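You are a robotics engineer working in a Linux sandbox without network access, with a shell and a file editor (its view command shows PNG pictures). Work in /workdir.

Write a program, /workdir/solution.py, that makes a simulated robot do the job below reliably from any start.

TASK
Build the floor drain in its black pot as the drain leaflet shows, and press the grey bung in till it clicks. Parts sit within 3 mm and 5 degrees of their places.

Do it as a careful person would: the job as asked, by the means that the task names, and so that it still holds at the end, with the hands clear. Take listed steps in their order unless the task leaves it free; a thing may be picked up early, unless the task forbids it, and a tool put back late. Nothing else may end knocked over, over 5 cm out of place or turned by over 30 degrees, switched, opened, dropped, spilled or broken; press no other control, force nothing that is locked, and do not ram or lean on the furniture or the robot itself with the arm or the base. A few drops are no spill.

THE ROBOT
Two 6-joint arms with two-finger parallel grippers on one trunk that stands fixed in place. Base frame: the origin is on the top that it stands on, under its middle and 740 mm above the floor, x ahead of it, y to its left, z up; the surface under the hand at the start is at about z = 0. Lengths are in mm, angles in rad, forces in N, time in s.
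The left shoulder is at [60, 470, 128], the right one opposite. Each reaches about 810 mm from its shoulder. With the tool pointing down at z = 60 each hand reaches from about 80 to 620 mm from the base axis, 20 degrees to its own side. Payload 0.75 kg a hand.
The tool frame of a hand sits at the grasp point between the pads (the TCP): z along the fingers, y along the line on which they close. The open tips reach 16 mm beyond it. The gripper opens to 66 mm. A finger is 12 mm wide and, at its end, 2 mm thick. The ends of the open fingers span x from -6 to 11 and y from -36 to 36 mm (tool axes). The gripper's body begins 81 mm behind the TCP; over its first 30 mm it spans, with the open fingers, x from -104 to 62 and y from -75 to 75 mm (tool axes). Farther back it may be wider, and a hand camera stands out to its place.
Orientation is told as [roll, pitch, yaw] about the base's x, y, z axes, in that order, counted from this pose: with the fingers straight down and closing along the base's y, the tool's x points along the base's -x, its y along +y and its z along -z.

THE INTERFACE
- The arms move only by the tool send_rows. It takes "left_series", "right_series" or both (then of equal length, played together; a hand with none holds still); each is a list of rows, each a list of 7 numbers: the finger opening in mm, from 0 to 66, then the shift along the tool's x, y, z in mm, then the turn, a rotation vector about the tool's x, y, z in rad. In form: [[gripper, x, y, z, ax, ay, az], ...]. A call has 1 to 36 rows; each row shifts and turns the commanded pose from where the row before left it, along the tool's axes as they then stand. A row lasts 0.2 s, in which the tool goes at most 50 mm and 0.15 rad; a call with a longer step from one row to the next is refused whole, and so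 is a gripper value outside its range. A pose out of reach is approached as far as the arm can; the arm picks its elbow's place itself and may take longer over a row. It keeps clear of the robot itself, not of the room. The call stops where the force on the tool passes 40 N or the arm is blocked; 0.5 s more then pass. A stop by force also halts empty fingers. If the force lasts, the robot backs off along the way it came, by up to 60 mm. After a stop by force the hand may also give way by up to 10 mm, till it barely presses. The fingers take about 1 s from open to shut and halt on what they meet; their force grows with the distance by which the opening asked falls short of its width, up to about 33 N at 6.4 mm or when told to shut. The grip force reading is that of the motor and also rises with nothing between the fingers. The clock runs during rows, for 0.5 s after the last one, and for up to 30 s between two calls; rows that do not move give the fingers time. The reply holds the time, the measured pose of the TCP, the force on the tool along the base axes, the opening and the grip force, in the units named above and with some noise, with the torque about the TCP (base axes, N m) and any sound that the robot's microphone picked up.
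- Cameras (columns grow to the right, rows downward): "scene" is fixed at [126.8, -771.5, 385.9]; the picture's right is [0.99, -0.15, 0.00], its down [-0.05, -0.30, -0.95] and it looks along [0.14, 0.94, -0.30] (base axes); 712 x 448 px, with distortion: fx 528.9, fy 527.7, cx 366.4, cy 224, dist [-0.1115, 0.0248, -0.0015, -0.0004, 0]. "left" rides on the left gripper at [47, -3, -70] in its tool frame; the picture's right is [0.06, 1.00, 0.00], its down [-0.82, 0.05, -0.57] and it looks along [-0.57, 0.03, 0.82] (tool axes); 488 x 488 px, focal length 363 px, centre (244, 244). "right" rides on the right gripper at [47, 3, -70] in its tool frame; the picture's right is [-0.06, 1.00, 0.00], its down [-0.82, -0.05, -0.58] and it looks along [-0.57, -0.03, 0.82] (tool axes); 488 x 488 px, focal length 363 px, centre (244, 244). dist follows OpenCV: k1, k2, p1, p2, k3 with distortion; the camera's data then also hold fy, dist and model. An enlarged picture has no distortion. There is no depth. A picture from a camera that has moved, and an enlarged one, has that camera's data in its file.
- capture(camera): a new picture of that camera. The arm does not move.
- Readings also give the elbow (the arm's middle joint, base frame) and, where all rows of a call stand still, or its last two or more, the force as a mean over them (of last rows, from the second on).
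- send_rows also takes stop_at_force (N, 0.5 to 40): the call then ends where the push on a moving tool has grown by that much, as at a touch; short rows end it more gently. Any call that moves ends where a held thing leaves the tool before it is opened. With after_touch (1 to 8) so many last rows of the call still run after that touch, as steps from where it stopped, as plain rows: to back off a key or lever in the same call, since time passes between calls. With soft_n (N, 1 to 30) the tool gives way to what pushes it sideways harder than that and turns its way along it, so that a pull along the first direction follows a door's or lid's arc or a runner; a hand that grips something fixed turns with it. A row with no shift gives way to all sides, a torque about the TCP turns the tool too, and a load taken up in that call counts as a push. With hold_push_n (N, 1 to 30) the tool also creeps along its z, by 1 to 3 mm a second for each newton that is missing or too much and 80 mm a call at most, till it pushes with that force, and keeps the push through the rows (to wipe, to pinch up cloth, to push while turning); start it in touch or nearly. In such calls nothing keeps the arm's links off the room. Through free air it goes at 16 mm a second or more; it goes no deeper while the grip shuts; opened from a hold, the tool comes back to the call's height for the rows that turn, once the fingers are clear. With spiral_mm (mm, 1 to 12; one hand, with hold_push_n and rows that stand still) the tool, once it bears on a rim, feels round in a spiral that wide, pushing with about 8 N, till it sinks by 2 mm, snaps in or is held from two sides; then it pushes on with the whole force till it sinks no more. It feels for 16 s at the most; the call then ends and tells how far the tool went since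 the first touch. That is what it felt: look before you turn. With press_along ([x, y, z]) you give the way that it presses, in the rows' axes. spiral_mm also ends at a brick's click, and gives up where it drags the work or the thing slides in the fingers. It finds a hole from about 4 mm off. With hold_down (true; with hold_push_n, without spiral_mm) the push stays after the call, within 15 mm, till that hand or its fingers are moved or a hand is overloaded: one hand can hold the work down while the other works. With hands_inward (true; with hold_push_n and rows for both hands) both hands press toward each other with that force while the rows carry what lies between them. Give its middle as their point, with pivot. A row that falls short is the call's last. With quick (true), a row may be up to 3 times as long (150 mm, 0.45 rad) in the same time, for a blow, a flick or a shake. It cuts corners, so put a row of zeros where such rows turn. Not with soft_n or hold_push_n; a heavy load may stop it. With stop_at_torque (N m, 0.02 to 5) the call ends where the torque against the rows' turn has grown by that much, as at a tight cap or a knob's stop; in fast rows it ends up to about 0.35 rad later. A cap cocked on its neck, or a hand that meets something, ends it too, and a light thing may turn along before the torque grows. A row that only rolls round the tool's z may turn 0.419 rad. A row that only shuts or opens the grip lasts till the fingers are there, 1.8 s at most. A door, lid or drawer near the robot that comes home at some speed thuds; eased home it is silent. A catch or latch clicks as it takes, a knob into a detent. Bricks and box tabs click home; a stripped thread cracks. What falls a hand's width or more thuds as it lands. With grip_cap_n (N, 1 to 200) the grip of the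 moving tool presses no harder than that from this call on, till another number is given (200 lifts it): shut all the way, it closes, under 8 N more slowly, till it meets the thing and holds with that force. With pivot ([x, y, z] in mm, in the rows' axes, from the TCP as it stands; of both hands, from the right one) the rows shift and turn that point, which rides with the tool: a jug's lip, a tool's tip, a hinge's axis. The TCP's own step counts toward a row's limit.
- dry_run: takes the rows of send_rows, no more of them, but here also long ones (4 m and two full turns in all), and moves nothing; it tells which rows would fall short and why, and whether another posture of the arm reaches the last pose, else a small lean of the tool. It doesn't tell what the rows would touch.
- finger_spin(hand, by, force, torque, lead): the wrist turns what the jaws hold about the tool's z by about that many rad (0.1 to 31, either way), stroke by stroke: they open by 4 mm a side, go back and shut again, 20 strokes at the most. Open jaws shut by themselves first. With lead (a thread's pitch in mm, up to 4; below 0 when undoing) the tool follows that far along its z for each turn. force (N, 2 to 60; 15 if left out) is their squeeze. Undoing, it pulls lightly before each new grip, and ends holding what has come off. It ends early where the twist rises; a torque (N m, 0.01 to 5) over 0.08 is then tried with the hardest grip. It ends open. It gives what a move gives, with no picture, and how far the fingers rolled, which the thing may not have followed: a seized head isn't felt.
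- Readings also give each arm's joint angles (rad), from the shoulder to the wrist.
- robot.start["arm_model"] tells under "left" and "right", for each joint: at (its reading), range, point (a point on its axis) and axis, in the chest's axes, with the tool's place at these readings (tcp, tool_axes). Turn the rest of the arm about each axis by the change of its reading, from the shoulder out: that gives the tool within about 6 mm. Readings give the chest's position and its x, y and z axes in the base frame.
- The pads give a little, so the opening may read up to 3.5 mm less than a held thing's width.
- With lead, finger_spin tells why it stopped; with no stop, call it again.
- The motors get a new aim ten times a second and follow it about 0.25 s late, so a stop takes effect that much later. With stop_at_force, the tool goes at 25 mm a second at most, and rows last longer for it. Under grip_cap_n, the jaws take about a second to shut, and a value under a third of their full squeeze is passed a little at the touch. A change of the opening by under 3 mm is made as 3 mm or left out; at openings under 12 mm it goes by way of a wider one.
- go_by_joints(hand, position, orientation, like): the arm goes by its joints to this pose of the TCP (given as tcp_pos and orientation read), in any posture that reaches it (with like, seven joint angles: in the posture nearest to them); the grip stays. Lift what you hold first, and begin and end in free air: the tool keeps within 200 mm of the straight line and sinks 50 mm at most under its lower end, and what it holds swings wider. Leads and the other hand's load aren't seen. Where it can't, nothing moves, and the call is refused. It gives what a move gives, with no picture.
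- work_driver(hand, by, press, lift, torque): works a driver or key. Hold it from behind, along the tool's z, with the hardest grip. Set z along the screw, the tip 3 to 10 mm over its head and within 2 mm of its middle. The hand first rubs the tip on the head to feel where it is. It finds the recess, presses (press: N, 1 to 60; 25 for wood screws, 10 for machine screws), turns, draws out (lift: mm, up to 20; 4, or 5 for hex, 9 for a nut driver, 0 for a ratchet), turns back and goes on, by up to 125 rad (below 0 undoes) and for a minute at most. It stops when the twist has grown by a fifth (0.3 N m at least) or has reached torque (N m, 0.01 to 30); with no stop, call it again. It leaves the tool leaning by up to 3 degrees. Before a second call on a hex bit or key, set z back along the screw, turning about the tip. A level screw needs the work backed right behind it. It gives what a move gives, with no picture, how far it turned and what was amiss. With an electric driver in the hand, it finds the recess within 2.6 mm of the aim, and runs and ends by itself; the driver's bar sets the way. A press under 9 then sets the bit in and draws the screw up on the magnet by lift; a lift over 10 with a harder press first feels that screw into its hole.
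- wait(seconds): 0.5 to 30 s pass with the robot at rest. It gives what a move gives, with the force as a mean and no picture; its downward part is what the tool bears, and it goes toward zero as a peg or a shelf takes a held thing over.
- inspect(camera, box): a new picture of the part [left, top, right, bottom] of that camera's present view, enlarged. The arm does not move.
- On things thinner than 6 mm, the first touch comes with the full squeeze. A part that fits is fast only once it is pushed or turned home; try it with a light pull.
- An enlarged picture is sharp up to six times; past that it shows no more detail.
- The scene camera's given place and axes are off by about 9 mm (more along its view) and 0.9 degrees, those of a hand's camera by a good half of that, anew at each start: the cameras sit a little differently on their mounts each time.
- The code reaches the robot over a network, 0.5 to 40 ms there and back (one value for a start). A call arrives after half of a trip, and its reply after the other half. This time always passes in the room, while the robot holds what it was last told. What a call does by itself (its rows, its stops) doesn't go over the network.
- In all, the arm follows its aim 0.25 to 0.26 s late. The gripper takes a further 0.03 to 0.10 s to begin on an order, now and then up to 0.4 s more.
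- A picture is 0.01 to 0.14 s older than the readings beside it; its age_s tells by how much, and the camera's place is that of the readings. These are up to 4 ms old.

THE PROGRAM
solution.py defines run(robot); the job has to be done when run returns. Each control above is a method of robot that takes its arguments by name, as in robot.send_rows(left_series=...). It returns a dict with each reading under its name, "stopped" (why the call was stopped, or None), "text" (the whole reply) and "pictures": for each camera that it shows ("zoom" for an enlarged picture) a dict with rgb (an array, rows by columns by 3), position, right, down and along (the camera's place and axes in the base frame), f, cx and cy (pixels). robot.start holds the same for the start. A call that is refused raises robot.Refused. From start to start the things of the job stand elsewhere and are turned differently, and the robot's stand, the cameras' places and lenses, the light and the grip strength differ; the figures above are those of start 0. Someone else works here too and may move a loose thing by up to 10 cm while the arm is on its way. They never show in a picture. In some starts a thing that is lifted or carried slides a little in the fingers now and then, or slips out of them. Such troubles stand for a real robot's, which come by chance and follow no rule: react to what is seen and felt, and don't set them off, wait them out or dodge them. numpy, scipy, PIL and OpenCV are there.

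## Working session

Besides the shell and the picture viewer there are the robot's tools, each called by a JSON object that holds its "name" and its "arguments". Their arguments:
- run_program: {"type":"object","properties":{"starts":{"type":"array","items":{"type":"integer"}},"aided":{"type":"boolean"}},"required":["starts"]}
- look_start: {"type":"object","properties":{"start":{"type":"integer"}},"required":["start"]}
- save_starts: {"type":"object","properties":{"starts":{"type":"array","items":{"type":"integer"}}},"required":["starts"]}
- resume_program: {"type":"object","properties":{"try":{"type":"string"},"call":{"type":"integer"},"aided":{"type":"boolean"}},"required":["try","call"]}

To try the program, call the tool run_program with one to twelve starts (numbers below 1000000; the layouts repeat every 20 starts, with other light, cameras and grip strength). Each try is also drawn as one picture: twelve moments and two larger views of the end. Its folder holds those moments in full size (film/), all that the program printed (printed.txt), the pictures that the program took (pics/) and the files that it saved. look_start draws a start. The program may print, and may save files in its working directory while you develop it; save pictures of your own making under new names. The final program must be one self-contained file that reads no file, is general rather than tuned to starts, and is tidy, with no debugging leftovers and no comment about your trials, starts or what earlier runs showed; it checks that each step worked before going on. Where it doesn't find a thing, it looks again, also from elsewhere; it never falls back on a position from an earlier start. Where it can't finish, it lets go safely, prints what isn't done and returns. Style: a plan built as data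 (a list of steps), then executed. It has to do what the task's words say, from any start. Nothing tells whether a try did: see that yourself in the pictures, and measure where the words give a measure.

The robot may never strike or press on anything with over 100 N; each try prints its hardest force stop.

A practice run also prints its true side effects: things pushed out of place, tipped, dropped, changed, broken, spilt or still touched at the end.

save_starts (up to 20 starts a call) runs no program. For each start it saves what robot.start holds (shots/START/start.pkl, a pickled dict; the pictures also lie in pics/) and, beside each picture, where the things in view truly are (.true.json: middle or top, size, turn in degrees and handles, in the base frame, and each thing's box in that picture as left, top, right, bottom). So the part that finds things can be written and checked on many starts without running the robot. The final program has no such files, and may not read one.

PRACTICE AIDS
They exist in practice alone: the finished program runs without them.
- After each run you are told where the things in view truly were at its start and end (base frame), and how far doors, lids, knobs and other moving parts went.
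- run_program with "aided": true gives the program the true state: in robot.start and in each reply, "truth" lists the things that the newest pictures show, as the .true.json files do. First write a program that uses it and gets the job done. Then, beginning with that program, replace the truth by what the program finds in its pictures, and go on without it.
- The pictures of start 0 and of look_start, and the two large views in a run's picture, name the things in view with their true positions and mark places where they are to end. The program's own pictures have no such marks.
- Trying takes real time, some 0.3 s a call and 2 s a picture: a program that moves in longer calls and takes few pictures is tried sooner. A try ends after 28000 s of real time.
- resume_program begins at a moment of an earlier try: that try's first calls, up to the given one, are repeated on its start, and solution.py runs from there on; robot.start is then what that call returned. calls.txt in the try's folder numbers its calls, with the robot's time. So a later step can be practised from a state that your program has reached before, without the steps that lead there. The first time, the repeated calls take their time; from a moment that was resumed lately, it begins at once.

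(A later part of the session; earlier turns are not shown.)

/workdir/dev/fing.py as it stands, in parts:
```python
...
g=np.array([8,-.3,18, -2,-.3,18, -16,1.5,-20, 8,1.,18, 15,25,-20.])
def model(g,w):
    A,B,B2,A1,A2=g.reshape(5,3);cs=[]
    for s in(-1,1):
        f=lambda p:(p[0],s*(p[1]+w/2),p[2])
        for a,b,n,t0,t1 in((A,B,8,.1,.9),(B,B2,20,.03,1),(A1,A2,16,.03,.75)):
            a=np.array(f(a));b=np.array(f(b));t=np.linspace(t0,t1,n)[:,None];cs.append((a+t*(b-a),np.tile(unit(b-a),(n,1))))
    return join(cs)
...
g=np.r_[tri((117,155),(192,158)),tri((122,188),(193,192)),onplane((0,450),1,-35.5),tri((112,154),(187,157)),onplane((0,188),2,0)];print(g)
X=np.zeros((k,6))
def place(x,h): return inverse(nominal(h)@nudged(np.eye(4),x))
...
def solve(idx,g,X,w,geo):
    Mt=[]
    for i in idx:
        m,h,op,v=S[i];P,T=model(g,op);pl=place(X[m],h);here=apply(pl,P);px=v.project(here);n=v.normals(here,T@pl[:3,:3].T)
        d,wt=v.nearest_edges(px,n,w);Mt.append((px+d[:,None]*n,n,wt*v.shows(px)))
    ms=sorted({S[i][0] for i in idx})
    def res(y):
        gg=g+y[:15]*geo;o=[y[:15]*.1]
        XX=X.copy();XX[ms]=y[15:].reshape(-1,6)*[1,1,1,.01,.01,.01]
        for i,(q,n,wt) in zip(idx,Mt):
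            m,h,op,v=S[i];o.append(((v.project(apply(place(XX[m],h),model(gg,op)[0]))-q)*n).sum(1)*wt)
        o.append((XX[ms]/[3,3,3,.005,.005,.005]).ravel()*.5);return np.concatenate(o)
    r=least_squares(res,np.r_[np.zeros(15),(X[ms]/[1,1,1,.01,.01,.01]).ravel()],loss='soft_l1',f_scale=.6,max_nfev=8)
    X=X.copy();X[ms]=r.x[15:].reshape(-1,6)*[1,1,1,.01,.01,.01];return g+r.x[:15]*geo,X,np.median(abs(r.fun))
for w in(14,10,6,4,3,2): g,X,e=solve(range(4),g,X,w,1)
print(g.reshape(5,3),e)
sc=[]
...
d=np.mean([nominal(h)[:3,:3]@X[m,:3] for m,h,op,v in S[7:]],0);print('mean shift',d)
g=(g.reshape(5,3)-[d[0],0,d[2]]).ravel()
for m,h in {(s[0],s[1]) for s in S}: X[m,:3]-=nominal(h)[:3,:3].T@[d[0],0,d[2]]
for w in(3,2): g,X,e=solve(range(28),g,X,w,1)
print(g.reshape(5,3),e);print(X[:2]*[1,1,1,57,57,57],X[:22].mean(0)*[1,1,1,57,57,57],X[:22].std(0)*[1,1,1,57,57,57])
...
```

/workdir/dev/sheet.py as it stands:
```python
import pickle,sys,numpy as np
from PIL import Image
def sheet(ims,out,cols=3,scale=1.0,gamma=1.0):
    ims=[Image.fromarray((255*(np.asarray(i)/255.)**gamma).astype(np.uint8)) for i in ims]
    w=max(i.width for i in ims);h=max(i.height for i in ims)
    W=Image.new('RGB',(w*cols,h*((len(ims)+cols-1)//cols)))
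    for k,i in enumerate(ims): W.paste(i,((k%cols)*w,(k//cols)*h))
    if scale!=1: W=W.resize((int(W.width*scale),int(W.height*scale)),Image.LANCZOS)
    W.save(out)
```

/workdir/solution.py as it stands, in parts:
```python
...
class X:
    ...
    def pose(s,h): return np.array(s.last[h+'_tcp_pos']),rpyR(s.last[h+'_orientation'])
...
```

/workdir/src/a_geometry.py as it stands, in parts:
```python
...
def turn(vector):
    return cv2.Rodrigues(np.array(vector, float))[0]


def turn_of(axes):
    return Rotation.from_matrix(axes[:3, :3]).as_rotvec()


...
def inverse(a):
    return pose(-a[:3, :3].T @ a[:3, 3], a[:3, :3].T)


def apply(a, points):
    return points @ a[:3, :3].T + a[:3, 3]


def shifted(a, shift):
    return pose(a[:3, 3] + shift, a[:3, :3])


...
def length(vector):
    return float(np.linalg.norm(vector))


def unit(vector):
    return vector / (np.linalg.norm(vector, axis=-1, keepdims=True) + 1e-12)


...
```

View /workdir/v/a.png

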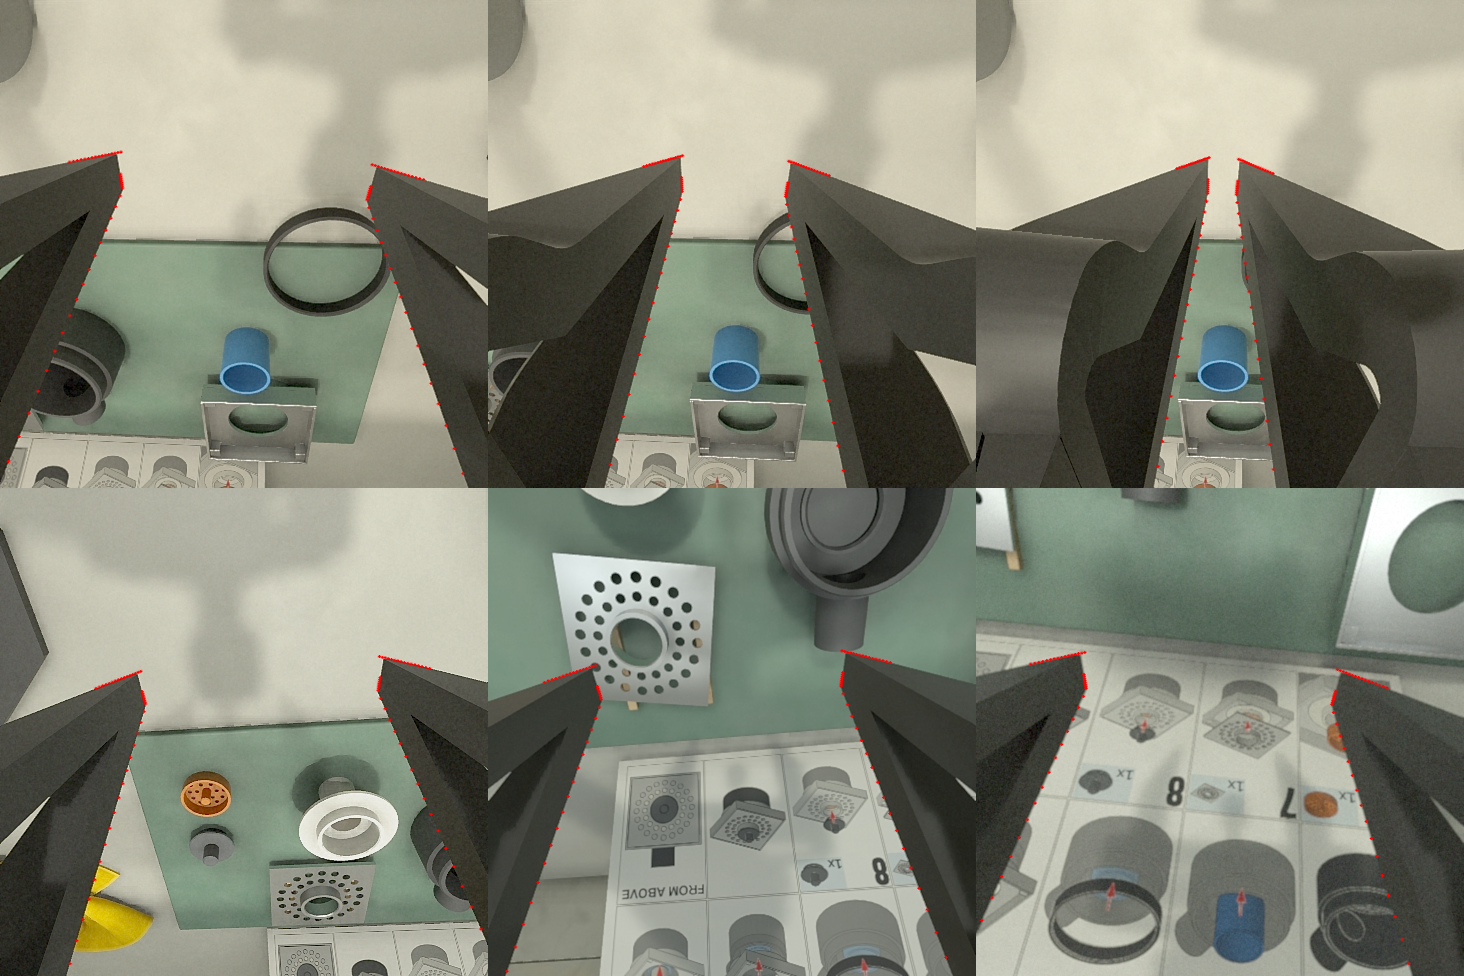

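```bash
cd /workdir; python3 - <<'E'
s=open('dev/fing.py').read()
s=s.replace("gg=g+y[:15]*geo;","gg=g+y[:15]*geo*FREE;").replace("return g+r.x[:15]*geo,","return g+r.x[:15]*geo*FREE,")
s=s.replace("X=np.zeros((k,6))","X=np.zeros((k,6));FREE=np.array([0,1,0, 1,1,0, 1,1,0, 0,1,0, 1,1,0.]);g=np.array([8.2,-.1,16, -.9,-.1,16, -19,5.2,-40, 8.4,1.1,16, 15.2,16,-15]);X[0]=[-.26,2.9,-.1,0,0,0];X[1]=[-3.6,-.7,-5.3,0,0,0]")
s=s.replace("for w in(14,10,6,4,3,2)","for w in(6,4,3,2)")
s=s.replace("g=(g.reshape(5,3)-[d[0],0,d[2]]).ravel()","d*=0").replace("range(28)","[i for i in range(len(S)) if i<8 or sc[i-7]>.75]")
s=s.replace("X[:22]","X[[m for m in range(2,40) if sc[m-1]>.75]]")
open('dev/fing.py','w').write(s)
E
python3 dev/fing.py | tail -16
cat > src/c_arm.py <<'E'

# ---------------------------------------------------------------- the arms

JOINTS = (0, 1, 3, 4, 5, 6)  # the readings hold seven angles, of which one is a filler
DEAD_BAND = np.array([3.0, 19.0, 6.0, 4.0, 5.0, 2.5]) / 1000  # how far friction lets each joint trail its aim
PLAY = np.array([1.5, 1.0, 1.0, 1.5, 2.0, 3.0]) / 1000
OPEN = 66.0


class Chain:
    """An arm's kinematics as the robot describes them."""

    def __init__(self, model, chest):
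        self.zero = np.array(model["at"])[list(JOINTS)]
        self.limits = np.array(model["range"])[list(JOINTS)]
        self.axes = unit(np.array(model["axis"])[list(JOINTS)]) @ chest[:3, :3].T
        self.points = apply(chest, np.array(model["point"])[list(JOINTS)])
        self.tool = chest @ pose(model["tcp"], Rotation.from_matrix(np.array(model["tool_axes"]).T).as_matrix())

    def forward(self, angles):
        """The tool's pose and the twist that each joint gives it."""
        moved, axes, points = np.eye(4), [], []
        for axis, point, angle in zip(self.axes, self.points, angles - self.zero):
            axes.append(moved[:3, :3] @ axis)
            points.append(apply(moved, point))
            rotation = turn(axis * angle)
            moved = moved @ pose(point - rotation @ point, rotation)
        tool = moved @ self.tool
        return tool, np.c_[np.cross(axes, tool[:3, 3] - points), axes].T

    def solve(self, goal, angles):
        """The joint angles for the pose, or None if it is out of reach."""
        for _ in range(40):
            tool, slopes = self.forward(angles)
            miss = gap(tool, goal)
            if length(miss[:3]) < 0.01 and length(miss[3:]) < 5e-5:
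                return angles if np.all((angles > self.limits[:, 0]) & (angles < self.limits[:, 1])) else None
            step = np.linalg.lstsq(slopes, miss, rcond=None)[0]
            angles = angles + step / max(1, np.abs(step).max() / 0.3)
        return None

E
cat > dev/t_move.py <<'E'
import pickle
class A0:
    def __init__(s,robot,h):
        s.robot=robot;s.h=h;s.last=robot.start
        s.ch=Chain(robot.start['arm_model'][h],pose(robot.start['chest position'],np.array(robot.start['chest axes']).T))
        s.q=s.ch.zero;s.sync();s.aim=s.q.copy();s.bias=np.zeros(6);s.g=66.
    def read(s): return pose(s.last[s.h+'_tcp_pos'],Rotation.from_euler('xyz',s.last[s.h+'_orientation']).as_matrix()@DOWN)
    def sync(s): s.q=s.ch.solve(s.read(),np.array(s.last[s.h+'_joint angles'])[list(JOINTS)])
    def play(s,aims,rest=0,**k):
        rows=[];a=s.ch.forward(s.aim)[0]
        for q in aims:
            b=s.ch.forward(q)[0];d=inverse(a)@b;rows.append([s.g,*map(float,d[:3,3]),*map(float,turn_of(d))]);a=b
        s.last=s.robot.send_rows(**{s.h+'_series':rows+[[s.g,0,0,0,0,0,0]]*rest},**k);s.aim=aims[-1];s.sync()
    def to(s,goal,n=1,rest=0,**k):
        qg=s.ch.solve(goal,s.q);s.play([s.aim+(qg-s.aim)*(i+1)/n for i in range(n)],rest,**k)
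def run(robot):
    rng=np.random.default_rng(1);D=[]
    L=A0(robot,'left');L.to(pose([250,330,260],DOWN),15)
    a=A0(robot,'right');a.to(pose([310,0,140],DOWN),15)
    def rec(tag,q0,aim0): D.append((tag,q0,aim0,a.q.copy(),a.aim.copy(),a.last['right_wrist_force'],a.last['right_torque']))
    for i in range(6):
        q0,a0=a.q.copy(),a.aim.copy();a.play([a.aim],2);rec('still',q0,a0)
    for i in range(4):
        q0,a0=a.q.copy(),a.aim.copy();a.last=robot.wait(seconds=2);a.sync();rec('wait',q0,a0)
    home=a.aim.copy()
    for mode,n,rest in(('1',1,0),('4',4,0),('1r',1,4)):
        for i in range(50):
            q0,a0=a.q.copy(),a.aim.copy()
            goal=home+rng.normal(0,1,6)*np.array([6,8,8,8,8,8])/1000
            d=goal-a.q;aim=goal+np.sign(d)*DEAD_BAND
            a.play([a.aim+(aim-a.aim)*(j+1)/n for j in range(n)],rest);rec(mode,q0,a0)
    for i in range(30):
        q0,a0=a.q.copy(),a.aim.copy()
        goal=home+rng.normal(0,1,6)*np.array([6,8,8,8,8,8])/1000
        a.play([goal+DEAD_BAND*k for k in(2,2,-1.6,-1.6,1.2,1.2,-.9,-.9,.6,.6,-.3,0)],0);rec('dither',q0,a0)
    pickle.dump(D,open('mv.pkl','wb'))
    # force stop on the pot's rim, then a sideways push to see whether the pot is fixed
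    a.g=0.;a.to(pose([310,-44,120],DOWN),6,3)
    for thr in(4,8):
        a.to(pose([310,-44,60],DOWN),12,stop_at_force=thr);print(a.last['text'].split('left_tcp')[0],a.last['stopped'],a.read()[:3,3],a.last['right_wrist_force'],[k for k in a.last if 'left' not in k and 'right' not in k])
        a.aim=a.q.copy();a.play([a.aim],3);print(a.read()[:3,3],a.last['right_wrist_force'])
        a.to(shifted(a.read(),[0,0,40]),4,2);print(a.read()[:3,3],(a.aim-a.q)*1000)
    a.to(pose([310,-80,120],DOWN),4);a.to(pose([310,-80,60],DOWN),6);print(a.read()[:3,3])
    a.to(pose([310,-40,60],DOWN),10,stop_at_force=10);print(a.last['stopped'],a.read()[:3,3],a.last['right_wrist_force']);a.aim=a.q.copy()
    a.to(shifted(a.read(),[0,-15,0]),2);a.to(shifted(a.read(),[0,0,120]),5)
    try:
        a.last=robot.send_rows(right_series=[[0,-45,0,0,0,0,0]]*8);print(a.last['stopped'],[k for k in a.last if 'left_' not in k and 'right_' not in k],a.last['text'][:200],a.last['text'][-500:])
    except robot.Refused as e: print(e)
E
cat src/[a-c]_*.py dev/t_move.py > solution.py; sed -i 's/^    try:\n        a.last=robot.send//' solution.py; python3 - <<'E'
s=open('/workdir/solution.py').read()
s=s.replace("a.to(shifted(a.read(),[0,0,120]),5)","a.to(shifted(a.read(),[0,0,300]),12)").replace("[[0,-45,0,0,0,0,0]]*8","[[0,0,45,0,0,0,0]]*6")
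open('/workdir/solution.py','w').write(s)
E
```

```text
[ 10.62  -0.28  18.25   1.42  -0.38  18.1  -11.13   2.5  -43.63  10.74   1.01  18.43   9.25  19.46   0.  ]
[[  8.2   -0.06  16.  ]
 [ -1.57  -0.12  16.  ]
 [-21.93   5.6  -40.  ]
 [  8.4    1.6   16.  ]
 [ 14.51  15.54 -15.  ]] 0.1103529100544298
[0.93 0.97 0.98 0.65 0.98 0.87 0.94 0.47 0.91 0.69 0.95 0.95 0.93 0.89 0.91 0.95 0.98 0.95 0.98 0.7  0.96 0.57 0.98 0.93 0.97 0.93 0.98 0.94 0.93 0.89 0.68 0.96 0.94 0.99 0.96 0.9  0.97 0.87 0.95]
[ 0.68  0.01 -0.16 -0.   -0.   -0.  ] [3.38 3.42 5.75 0.   0.   0.  ]
mean shift [ 0.13  0.74 -0.11]
[[  8.2   -0.07  16.  ]
 [ -1.46  -0.12  16.  ]
 [-21.9    5.59 -40.  ]
 [  8.4    1.67  16.  ]
 [ 14.62  15.21 -15.  ]] 0.07640903133194107
[[-0.28  3.35  0.72  0.02 -0.31  0.31]
 [-3.55 -0.21 -4.43  0.07 -0.49  0.24]] [ 0.46 -0.3  -0.32  0.03 -0.12 -0.05] [3.33 3.37 5.5  0.33 0.39 0.31]
```

{"name": "run_program", "arguments": {"starts": [0], "aided": true}}

```text
start 0: the program crashed; ended at 316 s after 203 calls; force stops 0; side effects: none; picture: runs/007_start0/film.png
truly, at the start (base frame, mm): trap cup middle [303.0, 187.0, 33.0], turned -16.0 degrees; rubber collar middle [194.0, 256.0, 18.0], turned 12.0 degrees; square frame middle [420.0, 200.0, 28.0], turned -90.0 degrees; dip tube middle [255.0, -135.0, 40.0], turned -90.0 degrees; hair basket middle [245.0, -260.0, 19.0], turned -90.0 degrees; steel grate middle [415.0, -145.0, 26.0], turned -90.0 degrees; hose bung middle [317.0, -263.0, 25.0], turned 27.0 degrees; drain pot middle [329.0, 0.0, 40.0], turned -90.0 degrees; drain board middle [340.0, 0.0, 13.0], turned -90.0 degrees; drain leaflet middle [610.0, 0.0, 133.0], turned -90.0 degrees; microfibre cloth middle [409.0, -483.0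, 20.0], its own corners [[382.0, -383.0, 3.0], [389.0, -523.0, 2.0], [377.0, -576.0, 27.0], [500.0, -371.0, 2.0]], 31% lying open
truly, at the end (base frame, mm): trap cup middle [303.0, 187.0, 33.0], turned -16.0 degrees; rubber collar middle [194.0, 256.0, 18.0], turned 12.0 degrees; square frame middle [420.0, 200.0, 28.0], turned -90.0 degrees; dip tube middle [255.0, -135.0, 40.0], turned -90.0 degrees; hair basket middle [245.0, -260.0, 19.0], turned -90.0 degrees; steel grate middle [415.0, -145.0, 26.0], turned -90.0 degrees; hose bung middle [317.0, -263.0, 25.0], turned 27.0 degrees; drain pot middle [329.0, 0.0, 40.0], turned -90.0 degrees; drain board middle [340.0, 0.0, 13.0], turned -90.0 degrees; drain leaflet middle [610.0, 0.0, 133.0], turned -90.0 degrees; microfibre cloth middle [409.0, -483.0, 20.0], its own corners [[382.0, -383.0, 3.0], [389.0, -523.0, 2.0], [377.0, -576.0, 27.0], [500.0, -371.0, 2.0]], 31% lying open
clock: 301.0
 stopped in row 10 (right hand): the force on the tool changed by as much as was asked; the commanded pose now lies on the row's line, as far along as the tool got [310.8 -42.2  84.8] [-3.4, -3.7, -1.9] ['stopped', 'text', 'clock', 'chest position', 'chest axes', 'truth', 'pictures']
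[309.8 -43.2  85.2] [-3.1, -4.3, -0.8]
[309.6 -44.5 114.2] [  1.25209328 -29.16668729  11.38290616  -0.69121349 -18.56322452
   1.55495649]
clock: 307.1
 stopped in row 11 (right hand): the force on the tool changed by as much as was asked; the commanded pose now lies on the row's line, as far along as the tool got [310.8 -43.   86.5] [-3.6, -6.6, -0.8] ['stopped', 'text', 'clock', 'chest position', 'chest axes', 'truth', 'pictures']
[309.5 -42.9  87.2] [-3.9, -6.2, -1.9]
[309.4 -43.5 116.4] [  0.38885821 -24.80673256   4.88033938   0.12853226  -7.85846256
   0.63863472]
[310.6 -78.5  68.5]
stopped in row 8 (right hand): the force on the tool changed by as much as was asked; the commanded pose now lies on the row's line, as far along as the tool got [311.4 -56.7  62.6] [1.9, 3.4, 7.1]
Traceback (most recent call last):
  File "solution.py", line 466, in run
    a.to(shifted(a.read(),[0,-15,0]),2);a.to(shifted(a.read(),[0,0,300]),12)
                                        ~~~~^^^^^^^^^^^^^^^^^^^^^^^^^^^^^^^^
  File "solution.py", line 436, in to
    qg=s.ch.solve(goal,s.q);s.play([s.aim+(qg-s.aim)*(i+1)/n for i in range(n)],rest,**k)
                                           ~~^~~~~~
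TypeError: unsupported operand type(s) for -: 'NoneType' and 'float'
```

```bash
cd /workdir && ls -la . src dev runs && cat src/a_geometry.py
```

```text
.:
total 248
drwxr-xr-x  9 agent agent   4096 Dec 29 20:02 .
drwxr-xr-x 22 root  root    4096 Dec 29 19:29 ..
-rw-r--r--  1 agent agent 185988 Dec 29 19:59 cal1.pkl
drwxr-xr-x  2 agent agent   4096 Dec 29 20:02 dev
drwxr-xr-x  2 agent agent   4096 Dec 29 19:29 pics
drwxr-xr-x  8 agent agent   4096 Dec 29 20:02 runs
drwxr-xr-x 22 agent agent   4096 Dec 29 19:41 shots
-rw-r--r--  1 agent agent  22250 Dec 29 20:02 solution.py
drwxr-xr-x  2 agent agent   4096 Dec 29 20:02 src
drwxr-xr-x  3 agent agent   4096 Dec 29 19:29 start0
-rw-r--r--  1 agent agent    845 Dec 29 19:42 tab.py
drwxr-xr-x  2 agent agent   4096 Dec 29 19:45 v

dev:
total 64
drwxr-xr-x 2 agent agent 4096 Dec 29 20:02 .
drwxr-xr-x 9 agent agent 4096 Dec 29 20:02 ..
-rw-r--r-- 1 agent agent 2554 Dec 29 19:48 base.py
-rw-r--r-- 1 agent agent 1690 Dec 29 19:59 cal1.py
-rw-r--r-- 1 agent agent 1356 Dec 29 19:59 cal2.py
-rw-r--r-- 1 agent agent 3885 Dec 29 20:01 fing.py
-rw-r--r-- 1 agent agent  789 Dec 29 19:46 geo1.py
-rw-r--r-- 1 agent agent 3054 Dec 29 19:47 geo2.py
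-rw-r--r-- 1 agent agent 3296 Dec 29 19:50 geo3.py
-rw-r--r-- 1 agent agent 2051 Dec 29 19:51 geo4.py
-rw-r--r-- 1 agent agent 2457 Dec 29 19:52 geo5.py
-rw-r--r-- 1 agent agent 6002 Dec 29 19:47 geofit.py
-rw-r--r-- 1 agent agent  478 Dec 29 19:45 sheet.py
-rw-r--r-- 1 agent agent 3211 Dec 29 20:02 t_move.py
-rw-r--r-- 1 agent agent 1608 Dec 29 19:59 util.py

runs:
total 32
drwxr-xr-x 8 agent agent 4096 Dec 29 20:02 .
drwxr-xr-x 9 agent agent 4096 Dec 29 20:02 ..
drwxr-xr-x 3 agent agent 4096 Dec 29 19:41 002_start1
drwxr-xr-x 4 agent agent 4096 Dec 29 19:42 003_start14
drwxr-xr-x 4 agent agent 4096 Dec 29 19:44 004_start0
drwxr-xr-x 4 agent agent 4096 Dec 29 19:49 005_start12
drwxr-xr-x 4 agent agent 4096 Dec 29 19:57 006_start0
drwxr-xr-x 4 agent agent 4096 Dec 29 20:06 007_start0

src:
total 36
drwxr-xr-x 2 agent agent 4096 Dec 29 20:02 .
drwxr-xr-x 9 agent agent 4096 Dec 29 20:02 ..
-rw-r--r-- 1 agent agent 8528 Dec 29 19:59 a_geometry.py
-rw-r--r-- 1 agent agent 8567 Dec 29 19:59 b_vision.py
-rw-r--r-- 1 agent agent 1944 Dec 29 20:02 c_arm.py
"""Builds the floor drain in its pot, part by part, under the eyes of the hand cameras.

Every part has an edge model. Fitting it to a picture gives the part's pose, and the same
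fits calibrate the arm. Lengths are in mm, angles in rad, poses are 4 x 4 matrices.
"""
from dataclasses import dataclass, field

import cv2
import numpy as np
from scipy.optimize import least_squares
from scipy.spatial.transform import Rotation

# ---------------------------------------------------------------- poses

UP = np.array([0.0, 0.0, 1.0])
DOWN = np.diag([-1.0, 1.0, -1.0])  # the tool's axes at orientation [0, 0, 0]


def pose(position=(0, 0, 0), axes=None):
    out = np.eye(4)
    out[:3, 3] = position
    if axes is not None:
        out[:3, :3] = axes
    return out


def turn(vector):
    return cv2.Rodrigues(np.array(vector, float))[0]


def turn_of(axes):
    return Rotation.from_matrix(axes[:3, :3]).as_rotvec()


def spin(angle):
    return pose(axes=turn(UP * angle))


def inverse(a):
    return pose(-a[:3, :3].T @ a[:3, 3], a[:3, :3].T)


def apply(a, points):
    return points @ a[:3, :3].T + a[:3, 3]


def shifted(a, shift):
    return pose(a[:3, 3] + shift, a[:3, :3])


def nudged(a, twist):
    """The pose shifted, and turned about its own origin, along the outer axes."""
    return pose(a[:3, 3] + twist[:3], turn(twist[3:]) @ a[:3, :3])


def gap(a, b):
    """The twist that nudges a into b."""
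    return np.r_[b[:3, 3] - a[:3, 3], turn_of(b[:3, :3] @ a[:3, :3].T)]


def length(vector):
    return float(np.linalg.norm(vector))


def unit(vector):
    return vector / (np.linalg.norm(vector, axis=-1, keepdims=True) + 1e-12)


def wrap(angle, period=2 * np.pi):
    return (angle + period / 2) % period - period / 2


def heading(a):
    return float(np.arctan2(a[1, 0], a[0, 0]))


def tilt(a):
    return float(np.arccos(np.clip(a[2, 2], -1, 1)))


def upright(a):
    return pose(a[:3, 3], turn(UP * heading(a)))


# ---------------------------------------------------------------- edge models

def ring(radius, z, centre=(0, 0)):
    count = int(np.clip(2.2 * radius + 20, 0, 130)) if radius > 5 else 12
    a = (np.arange(count) + 0.5) * 2 * np.pi / count
    points = np.c_[centre[0] + radius * np.cos(a), centre[1] + radius * np.sin(a), np.full(count, z)]
    return points, np.c_[-np.sin(a), np.cos(a), 0 * a]


def line(a, b, spacing=3.0):
    a, b = np.array(a, float), np.array(b, float)
    count = max(3, int(length(b - a) / spacing))
    share = (np.arange(count)[:, None] + 0.5) / count
    return a + share * (b - a), np.tile(unit(b - a), (count, 1))


def join(curves):
    return np.vstack([c[0] for c in curves]), np.vstack([c[1] for c in curves])


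def square(half, z):
    corners = [(half, half, z), (-half, half, z), (-half, -half, z), (half, -half, z)]
    return join([line(corners[i - 1], corners[i]) for i in range(4)])


@dataclass
class Solid:
    """An upright tube; its bore and its outside are each round or square."""
    bore: float
    outside: float
    bottom: float
    top: float
    square_bore: bool = False
    square_outside: bool = False
    centre: tuple = (0.0, 0.0)

    def hides(self, points, eye, skin=0.35):
        rays = eye - points
        rays[np.abs(rays) < 1e-9] = 1e-9
        flat, start = rays[:, :2], points[:, :2] - self.centre
        a, b = ((z - points[:, 2]) / rays[:, 2] for z in (self.bottom + skin, self.top - skin))
        enter, leave = np.maximum(np.minimum(a, b), 0), np.minimum(np.maximum(a, b), 1)
        reach = self.outside - skin
        if self.square_outside:
            a, b = (-reach - start) / flat, (reach - start) / flat
            enter = np.maximum(enter, np.minimum(a, b).max(1))
            leave = np.minimum(leave, np.maximum(a, b).min(1))
        else:
            aa, bb = (flat * flat).sum(1), (flat * start).sum(1)
            root = np.sqrt(np.maximum(bb * bb - aa * ((start * start).sum(1) - reach ** 2), 0))
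            enter, leave = np.maximum(enter, (-bb - root) / aa), np.minimum(leave, (root - bb) / aa)
        norm = np.inf if self.square_bore else 2
        widest = np.maximum(*(np.linalg.norm(start + t[:, None] * flat, norm, axis=1) for t in (enter, leave)))
        return (leave > enter) & ((widest > self.bore + skin) | (self.bore == 0))


@dataclass
class Shape:
    """A part's edges and solids, with z up from the middle of its foot."""
    curves: list
    solids: list
    barrels: list = field(default_factory=list)  # (start, end, radius): their outlines count as edges
    period: float = 0.0  # the turn about z after which it looks the same; 0 if round

    def __post_init__(self):
        self.points, self.tangents = join(self.curves)
        self.radius = max(s.outside for s in self.solids)
        self.height = max(s.top for s in self.solids)

    def hides(self, points, eye):
        return np.any([s.hides(points, eye) for s in self.solids], axis=0)

    def edges_from(self, eye):
        curves = [(self.points, self.tangents)]
        for start, end, radius in self.barrels:
            start, end = np.array(start, float), np.array(end, float)
            axis = unit(end - start)
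            out = (eye - start) - axis * (axis @ (eye - start))
            if length(out) > 1.05 * radius:
                cos = radius / length(out)
                for side in (-1, 1):
                    rim = radius * (cos * unit(out) + side * np.sqrt(1 - cos ** 2) * np.cross(axis, unit(out)))
                    curves.append(line(start + rim, end + rim, 2.0))
        points, tangents = join(curves)
        seen = ~self.hides(points, eye)
        return points[seen], tangents[seen]


def barrel(radius, bottom, top):
    return (0, 0, bottom), (0, 0, top), radius


def outlet_end():
    a = np.linspace(-1.2, 1.2, 21)
    return np.c_[92 + 0 * a, 19 * np.sin(a), 25 + 19 * np.cos(a)], np.c_[0 * a, np.cos(a), -np.sin(a)]


CORNERS = [(1, 1), (1, -1), (-1, 1), (-1, -1)]
GRATE_HOLES = [ring(size, 4, (radius * np.cos(a), radius * np.sin(a)))
               for size, radius, count in ((4.2, 33, 16), (4.5, 47, 20))
               for a in np.arange(count) * 2 * np.pi / count]

SHAPES = {
    "pot": Shape(
        [ring(54, 0), ring(54, 44), ring(49, 44), ring(49, 58), ring(47.5, 60), ring(43.9, 60),
         ring(43.9, 5), ring(28.5, 8), ring(25.7, 8), outlet_end()],
        [Solid(43.9, 54, 0, 44), Solid(43.9, 49, 0, 58), Solid(43.9, 47.5, 0, 60), Solid(0, 54, 0, 5)],
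        [barrel(54, 0, 44), ((54, 0, 25), (92, 0, 25), 19)], 2 * np.pi),
    "cup": Shape(
        [ring(24, 0), ring(24, 45), ring(21.4, 45), ring(21.4, 3.3)],
        [Solid(21.4, 24, 0, 45), Solid(0, 24, 0, 3.3)], [barrel(24, 0, 45)]),
    "collar": Shape(
        [ring(53.5, 0), ring(53.5, 16), ring(50.9, 16), ring(49.4, 14.5), ring(49.4, 1.5)],
        [Solid(49.4, 53.5, 1.5, 14.5), Solid(50.9, 53.5, 0, 16)], [barrel(53.5, 0, 16)]),
    "frame": Shape(
        [square(62, 14.4), square(62, 36), square(59.1, 36), square(59.1, 18.4), ring(35.9, 18.4),
         ring(35.9, 14.4), ring(57.5, 0)]
        + [line((47.3 * a, 47.3 * b, 31.8), end) for a, b in CORNERS
           for end in ((47.3 * a, 59 * b, 31.8), (59 * a, 47.3 * b, 31.8))],
        [Solid(59.1, 62, 14.4, 36, True, True), Solid(35.9, 62, 14.4, 18.4, False, True), Solid(54, 57.5, 0, 15)]
        + [Solid(0, 6, 18, 31.8, True, True, (53.3 * a, 53.3 * b)) for a, b in CORNERS], [], np.pi / 2),
    "tube": Shape(
        [ring(17, 0), ring(42, 46), ring(42, 49), ring(27.5, 49), ring(27.5, 59), ring(25, 59), ring(24, 57.9),
         ring(24, 39), ring(14, 39)],
        [Solid(14, 17, 0, 39), Solid(24, 42, 46, 49), Solid(24, 27.5, 39, 57.9), Solid(25, 27.5, 39, 59),
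         Solid(24, 35, 40, 47), Solid(14, 27.5, 36, 39)], [barrel(17, 0, 36)]),
    "basket": Shape(
        [ring(23.5, 0.8), ring(23.5, 14), ring(21, 14), ring(21, 3), ring(4.5, 17), ring(4.5, 3)],
        [Solid(21, 23.5, 0, 14), Solid(0, 23.5, 0, 3), Solid(0, 4.5, 0, 17)],
        [barrel(23.5, 1, 14), barrel(4.5, 3, 17)]),
    "grate": Shape(
        [square(58.5, 0), square(58.5, 4), ring(24, 4), ring(24, 16), ring(20.4, 16), ring(19.4, 15),
         ring(19.4, 0)] + GRATE_HOLES,
        [Solid(19.4, 58.5, 0, 4, False, True), Solid(19.4, 24, 0, 15), Solid(20.4, 24, 0, 16)], [], np.pi / 2),
    "bung": Shape(
        [ring(19, 2), ring(24, 10), ring(24, 11.8), ring(8, 13), ring(8, 28.5), ring(6.5, 30)],
        [Solid(0, 19, 0, 10), Solid(0, 24, 10, 11.8), Solid(0, 8, 0, 28.5), Solid(0, 6.5, 0, 30)],
        [barrel(8, 13, 28.5)]),
}
```

```bash
cd /workdir && cat src/b_vision.py src/c_arm.py dev/util.py
```

```text
# ---------------------------------------------------------------- fitting models to pictures

class View:
    """One picture without distortion. Poses that are fitted to it are in the camera's frame."""

    def __init__(self, picture):
        self.rgb = picture["rgb"]
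        self.focal = picture["f"]
        self.middle = np.array([picture["cx"], picture["cy"]]) - 0.5
        self.size = np.array(self.rgb.shape[1::-1])
        self.free = np.ones(self.rgb.shape[:2], np.uint8)  # 0 where the fingers are
        smooth = cv2.GaussianBlur(255 * (self.rgb.astype(np.float32) / 255) ** 0.7, (0, 0), 0.7)
        self.smooth = smooth
        dx, dy = (cv2.Sobel(cv2.GaussianBlur(smooth, (0, 0), 0.6), -1, *d, scale=0.125) for d in ((1, 0), (0, 1)))
        self.lean = np.dstack([(dx * dx - dy * dy).sum(2), 2 * (dx * dy).sum(2)])
        self.strength = np.sqrt(np.linalg.norm(self.lean, axis=2))
        self.noise = max(float(np.median(self.strength)), 0.4)
        self.fields = {}

    def project(self, points):
        return points[..., :2] / np.maximum(points[..., 2:], 1.0) * self.focal + self.middle

    def rays(self, pixels):
        flat = (np.atleast_2d(pixels) - self.middle) / self.focal
        return np.c_[flat, np.ones(len(flat))]

    def shows(self, pixels):
        inside = np.all((pixels > 2) & (pixels < self.size - 3), axis=-1)
        spots = np.clip(pixels + 0.5, 0, self.size - 1).astype(int)
        return inside & (self.free[spots[..., 1], spots[..., 0]] > 0)

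    def normals(self, points, tangents):
        along = unit(self.project(points + 0.01 * tangents) - self.project(points))
        return np.c_[along[:, 1], -along[:, 0]]

    def field(self, blur):
        """Thin edges as doubled-angle vectors, spread by `blur` pixels."""
        blur = max(0.75, round(4 * blur) / 4) if blur < 2 else round(blur)
        if blur not in self.fields:
            angle = 0.5 * np.arctan2(self.lean[..., 1], self.lean[..., 0])
            x, y = np.meshgrid(*(np.arange(n, dtype=np.float32) for n in self.size))
            ridge = self.free > 0
            for side in (-1, 1):
                ridge &= self.strength >= cv2.remap(self.strength, x + side * np.cos(angle),
                                                    y + side * np.sin(angle), cv2.INTER_LINEAR)
            weight = ridge * np.clip(self.strength / self.noise / 3 - 0.5, 0, 1)
            spread = cv2.GaussianBlur((unit(self.lean) * weight[..., None]).astype(np.float32), (0, 0), blur)
            spread *= 2.5 * blur
            self.fields[blur] = spread / np.maximum(np.linalg.norm(spread, axis=2, keepdims=True), 1)
        return self.fields[blur]

    def edges(self, shape, place, cover=()):
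        """The model's edge points and tangents that are in sight, in the model's frame."""
        points, tangents = shape.edges_from(inverse(place)[:3, 3])
        here = apply(place, points)
        seen = self.shows(self.project(here)) & (here[:, 2] > 20)
        for other, other_place in cover:
            back = inverse(other_place)
            seen &= ~other.hides(apply(back, here), back[:3, 3])
        return points[seen], tangents[seen]

    def sweep(self, shape, place, shifts, blur, cover=(), most=250):
        """How well the model's edges meet the picture's, for each shift of `place`."""
        points, tangents = self.edges(shape, place, cover)
        if len(points) < 15:
            return np.zeros(len(shifts))
        pick = np.linspace(0, len(points) - 1, min(most, len(points))).astype(int)
        points = apply(place, points[pick])
        nx, ny = self.normals(points, tangents[pick] @ place[:3, :3].T).T
        wanted = np.c_[nx * nx - ny * ny, 2 * nx * ny].astype(np.float32)
        pixels = self.project((points[None] + shifts[:, None]).astype(np.float32)).astype(np.float32)
        found = cv2.remap(self.field(blur), pixels[..., 0], pixels[..., 1], cv2.INTER_LINEAR)
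        return np.einsum("spk,pk->s", found, wanted) / len(points)

    def nearest_edges(self, pixels, normals, window):
        """For each point the offset to an edge along its normal, and that edge's weight."""
        steps = np.arange(-window - 1, window + 1.01, 0.5)
        along = np.c_[-normals[:, 1], normals[:, 0]]
        profile = 0
        for side in (-2, -1, 0, 1, 2):
            spots = (pixels + side * along)[:, None] + steps[:, None] * normals[:, None]
            spots = spots.astype(np.float32)
            profile = profile + cv2.remap(self.smooth, spots[..., 0], spots[..., 1], cv2.INTER_LINEAR,
                                          borderMode=cv2.BORDER_REPLICATE) / 5
        slope = np.linalg.norm(profile[:, 2:] - profile[:, :-2], axis=2)
        left, mid, right, steps = slope[:, :-2], slope[:, 1:-1], slope[:, 2:], steps[2:-2]
        peaks = (mid >= right) & (mid > left) & (mid > 2.2 * self.noise)
        merit = peaks * np.minimum(mid, 16 * self.noise) * np.exp(-(steps / window) ** 2)
        best = np.arange(len(pixels)), merit.argmax(1)
        left, mid, right = left[best], mid[best], right[best]
        offsets = steps[best[1]] + np.clip(0.25 * (left - right) / np.minimum(left - 2 * mid + right, -1e-6), -.5, .5)
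        return offsets, (merit[best] > 0) * np.minimum(mid / (9 * self.noise), 1)

    def refine(self, shape, place, prior, slack, cover=(), windows=(4, 3, 2.5, 2, 2)):
        """Pulls the model onto the edges. `slack` (mm, rad) is how far it may be from `prior`."""
        stiffness = np.diag(np.repeat([slack[0] ** -2.0, slack[1] ** -2.0], 3))
        fit = Fit(place, 0.0, 0, np.zeros((6, 6)))
        for window in windows:
            points, tangents = self.edges(shape, place, cover)
            if len(points) < 15:
                return Fit(place, 0.0, 0, np.zeros((6, 6)))
            here = apply(place, points)
            pixels, normals = self.project(here), self.normals(here, tangents @ place[:3, :3].T)
            offsets, weights = self.nearest_edges(pixels, normals, window)
            goals = pixels + offsets[:, None] * normals
            for _ in range(3):
                here = apply(place, points)
                misses = ((goals - self.project(here)) * normals).sum(1)
                pull = np.c_[normals, -(normals * here[:, :2]).sum(1) / here[:, 2]] * self.focal / here[:, 2:]
                slopes = np.c_[pull, np.cross(here - place[:3, 3], pull)]
                trust = weights / (1 + (misses / max(0.5, window / 4)) ** 2) ** 2
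                certainty = slopes.T @ (slopes * trust[:, None])
                step = np.linalg.solve(certainty + stiffness, slopes.T @ (trust * misses) + stiffness @ gap(place, prior))
                place = nudged(place, step)
            met = np.minimum(2 * weights, 1) * np.exp(-(misses / 0.9) ** 2)
            fit = Fit(place, float(met.mean()), len(points), certainty)
        return fit

    def track(self, shape, guess, reach, slack, cover=(), turns=(0.0,)):
        """The best fit within about `reach` mm of the guess."""
        sight = unit(guess[:3, 3] + guess[:3, 2] * shape.height / 2)
        across = unit(np.cross(sight, (0, 1, 0)))
        axes = np.array([across, np.cross(sight, across), sight])
        pixel = max(guess[2, 3] + guess[2, 2] * shape.height / 2, 60) / self.focal
        step = max(reach / 9, 1.2 * pixel)
        grid = np.arange(-reach, reach + step / 2, step)
        deep = np.linspace(-reach, reach, max(3, len(grid) // 3) | 1)
        shifts = np.stack(np.meshgrid(grid, grid, deep), -1).reshape(-1, 3) @ axes
        starts = []
        for angle in turns:
            start = guess @ spin(angle)
            scores = self.sweep(shape, start, shifts, 0.7 * step / pixel, cover)
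            starts += [(scores[i], shifted(start, shifts[i])) for i in peaks_of(scores, shifts, 2.5 * step, 3)]
        starts.sort(key=lambda s: -s[0])
        wide = np.clip(1.5 * step / pixel, 3, 8)
        fits = [self.refine(shape, start, pose(guess[:3, 3], start[:3, :3]), slack, cover, (wide, 3, 2.5, 2, 2))
                for start in [s[1] for s in starts[:4]] + [guess]]
        return max(fits, key=lambda f: f.score)


@dataclass
class Fit:
    place: np.ndarray
    score: float  # the share of the model's edge points in sight that lie on an edge
    count: int
    certainty: np.ndarray


def peaks_of(scores, spots, apart, most):
    scores, found = scores.copy(), []
    while len(found) < most and scores.max() > -np.inf:
        found.append(int(scores.argmax()))
        scores[np.linalg.norm(spots - spots[found[-1]], axis=1) < apart] = -np.inf
    return found


# ---------------------------------------------------------------- the arms

JOINTS = (0, 1, 3, 4, 5, 6)  # the readings hold seven angles, of which one is a filler
DEAD_BAND = np.array([3.0, 19.0, 6.0, 4.0, 5.0, 2.5]) / 1000  # how far friction lets each joint trail its aim
PLAY = np.array([1.5, 1.0, 1.0, 1.5, 2.0, 3.0]) / 1000
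OPEN = 66.0


class Chain:
    """An arm's kinematics as the robot describes them."""

    def __init__(self, model, chest):
        self.zero = np.array(model["at"])[list(JOINTS)]
        self.limits = np.array(model["range"])[list(JOINTS)]
        self.axes = unit(np.array(model["axis"])[list(JOINTS)]) @ chest[:3, :3].T
        self.points = apply(chest, np.array(model["point"])[list(JOINTS)])
        self.tool = chest @ pose(model["tcp"], Rotation.from_matrix(np.array(model["tool_axes"]).T).as_matrix())

    def forward(self, angles):
        """The tool's pose and the twist that each joint gives it."""
        moved, axes, points = np.eye(4), [], []
        for axis, point, angle in zip(self.axes, self.points, angles - self.zero):
            axes.append(moved[:3, :3] @ axis)
            points.append(apply(moved, point))
            rotation = turn(axis * angle)
            moved = moved @ pose(point - rotation @ point, rotation)
        tool = moved @ self.tool
        return tool, np.c_[np.cross(axes, tool[:3, 3] - points), axes].T

    def solve(self, goal, angles):
        """The joint angles for the pose, or None if it is out of reach."""
        for _ in range(40):
            tool, slopes = self.forward(angles)
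            miss = gap(tool, goal)
            if length(miss[:3]) < 0.01 and length(miss[3:]) < 5e-5:
                return angles if np.all((angles > self.limits[:, 0]) & (angles < self.limits[:, 1])) else None
            step = np.linalg.lstsq(slopes, miss, rcond=None)[0]
            angles = angles + step / max(1, np.abs(step).max() / 0.3)
        return None

import sys,pickle,glob,json,time,os
import numpy as np,cv2
np.set_printoptions(linewidth=200,suppress=True,precision=2)
sys.path.insert(0,'/workdir/dev')
from sheet import sheet
for _f in sorted(glob.glob('/workdir/src/[a-w]_*.py')): exec(compile(open(_f).read(),_f,'exec'))
def campose(p):
    u,_,v=np.linalg.svd(np.array([p['right'],p['down'],p['along']]).T);return pose(p['position'],u@v)
def toolpose(r,h): return pose(r[h+'_tcp_pos'],Rotation.from_euler('xyz',r[h+'_orientation']).as_matrix()@DOWN)
def overlay(v,items,scale=2,gamma=.6,cover=()):
    im=cv2.resize((255*(v.rgb/255.)**gamma*(0.6+0.4*v.free[...,None])).astype(np.uint8),None,fx=scale,fy=scale,interpolation=cv2.INTER_CUBIC)
    cols=[(255,0,0),(0,255,255),(255,255,0),(255,0,255),(0,255,0),(0,80,255),(255,128,0),(255,255,255)]
    for k,(sh,pl) in enumerate(items):
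        P,_=v.edges(sh,pl,[o for j,o in enumerate(items) if j!=k]+list(cover))
        for q in v.project(apply(pl,P)): cv2.circle(im,tuple(int(a) for a in ((q+.5)*scale-.5)*16),14,cols[k%8],-1,cv2.LINE_AA,4)
    return im
NAMES={'drain pot':'pot','trap cup':'cup','rubber collar':'collar','square frame':'frame','dip tube':'tube','hair basket':'basket','steel grate':'grate','hose bung':'bung'}
def truth_places(things):
    out={}
    for t in things:
        if t['name'] in NAMES:
            n=NAMES[t['name']];c=np.array(t['centre'],float);c[2]=t['foot_top_z'][0] if t['tilt']==0 else c[2]-SHAPES[n].height/2
            a=np.radians(t['yaw']+90)
            if n=='pot': c[:2]-=19*np.array([np.cos(a),np.sin(a)])
            out[n]=pose(c)@spin(a)
    return out
```

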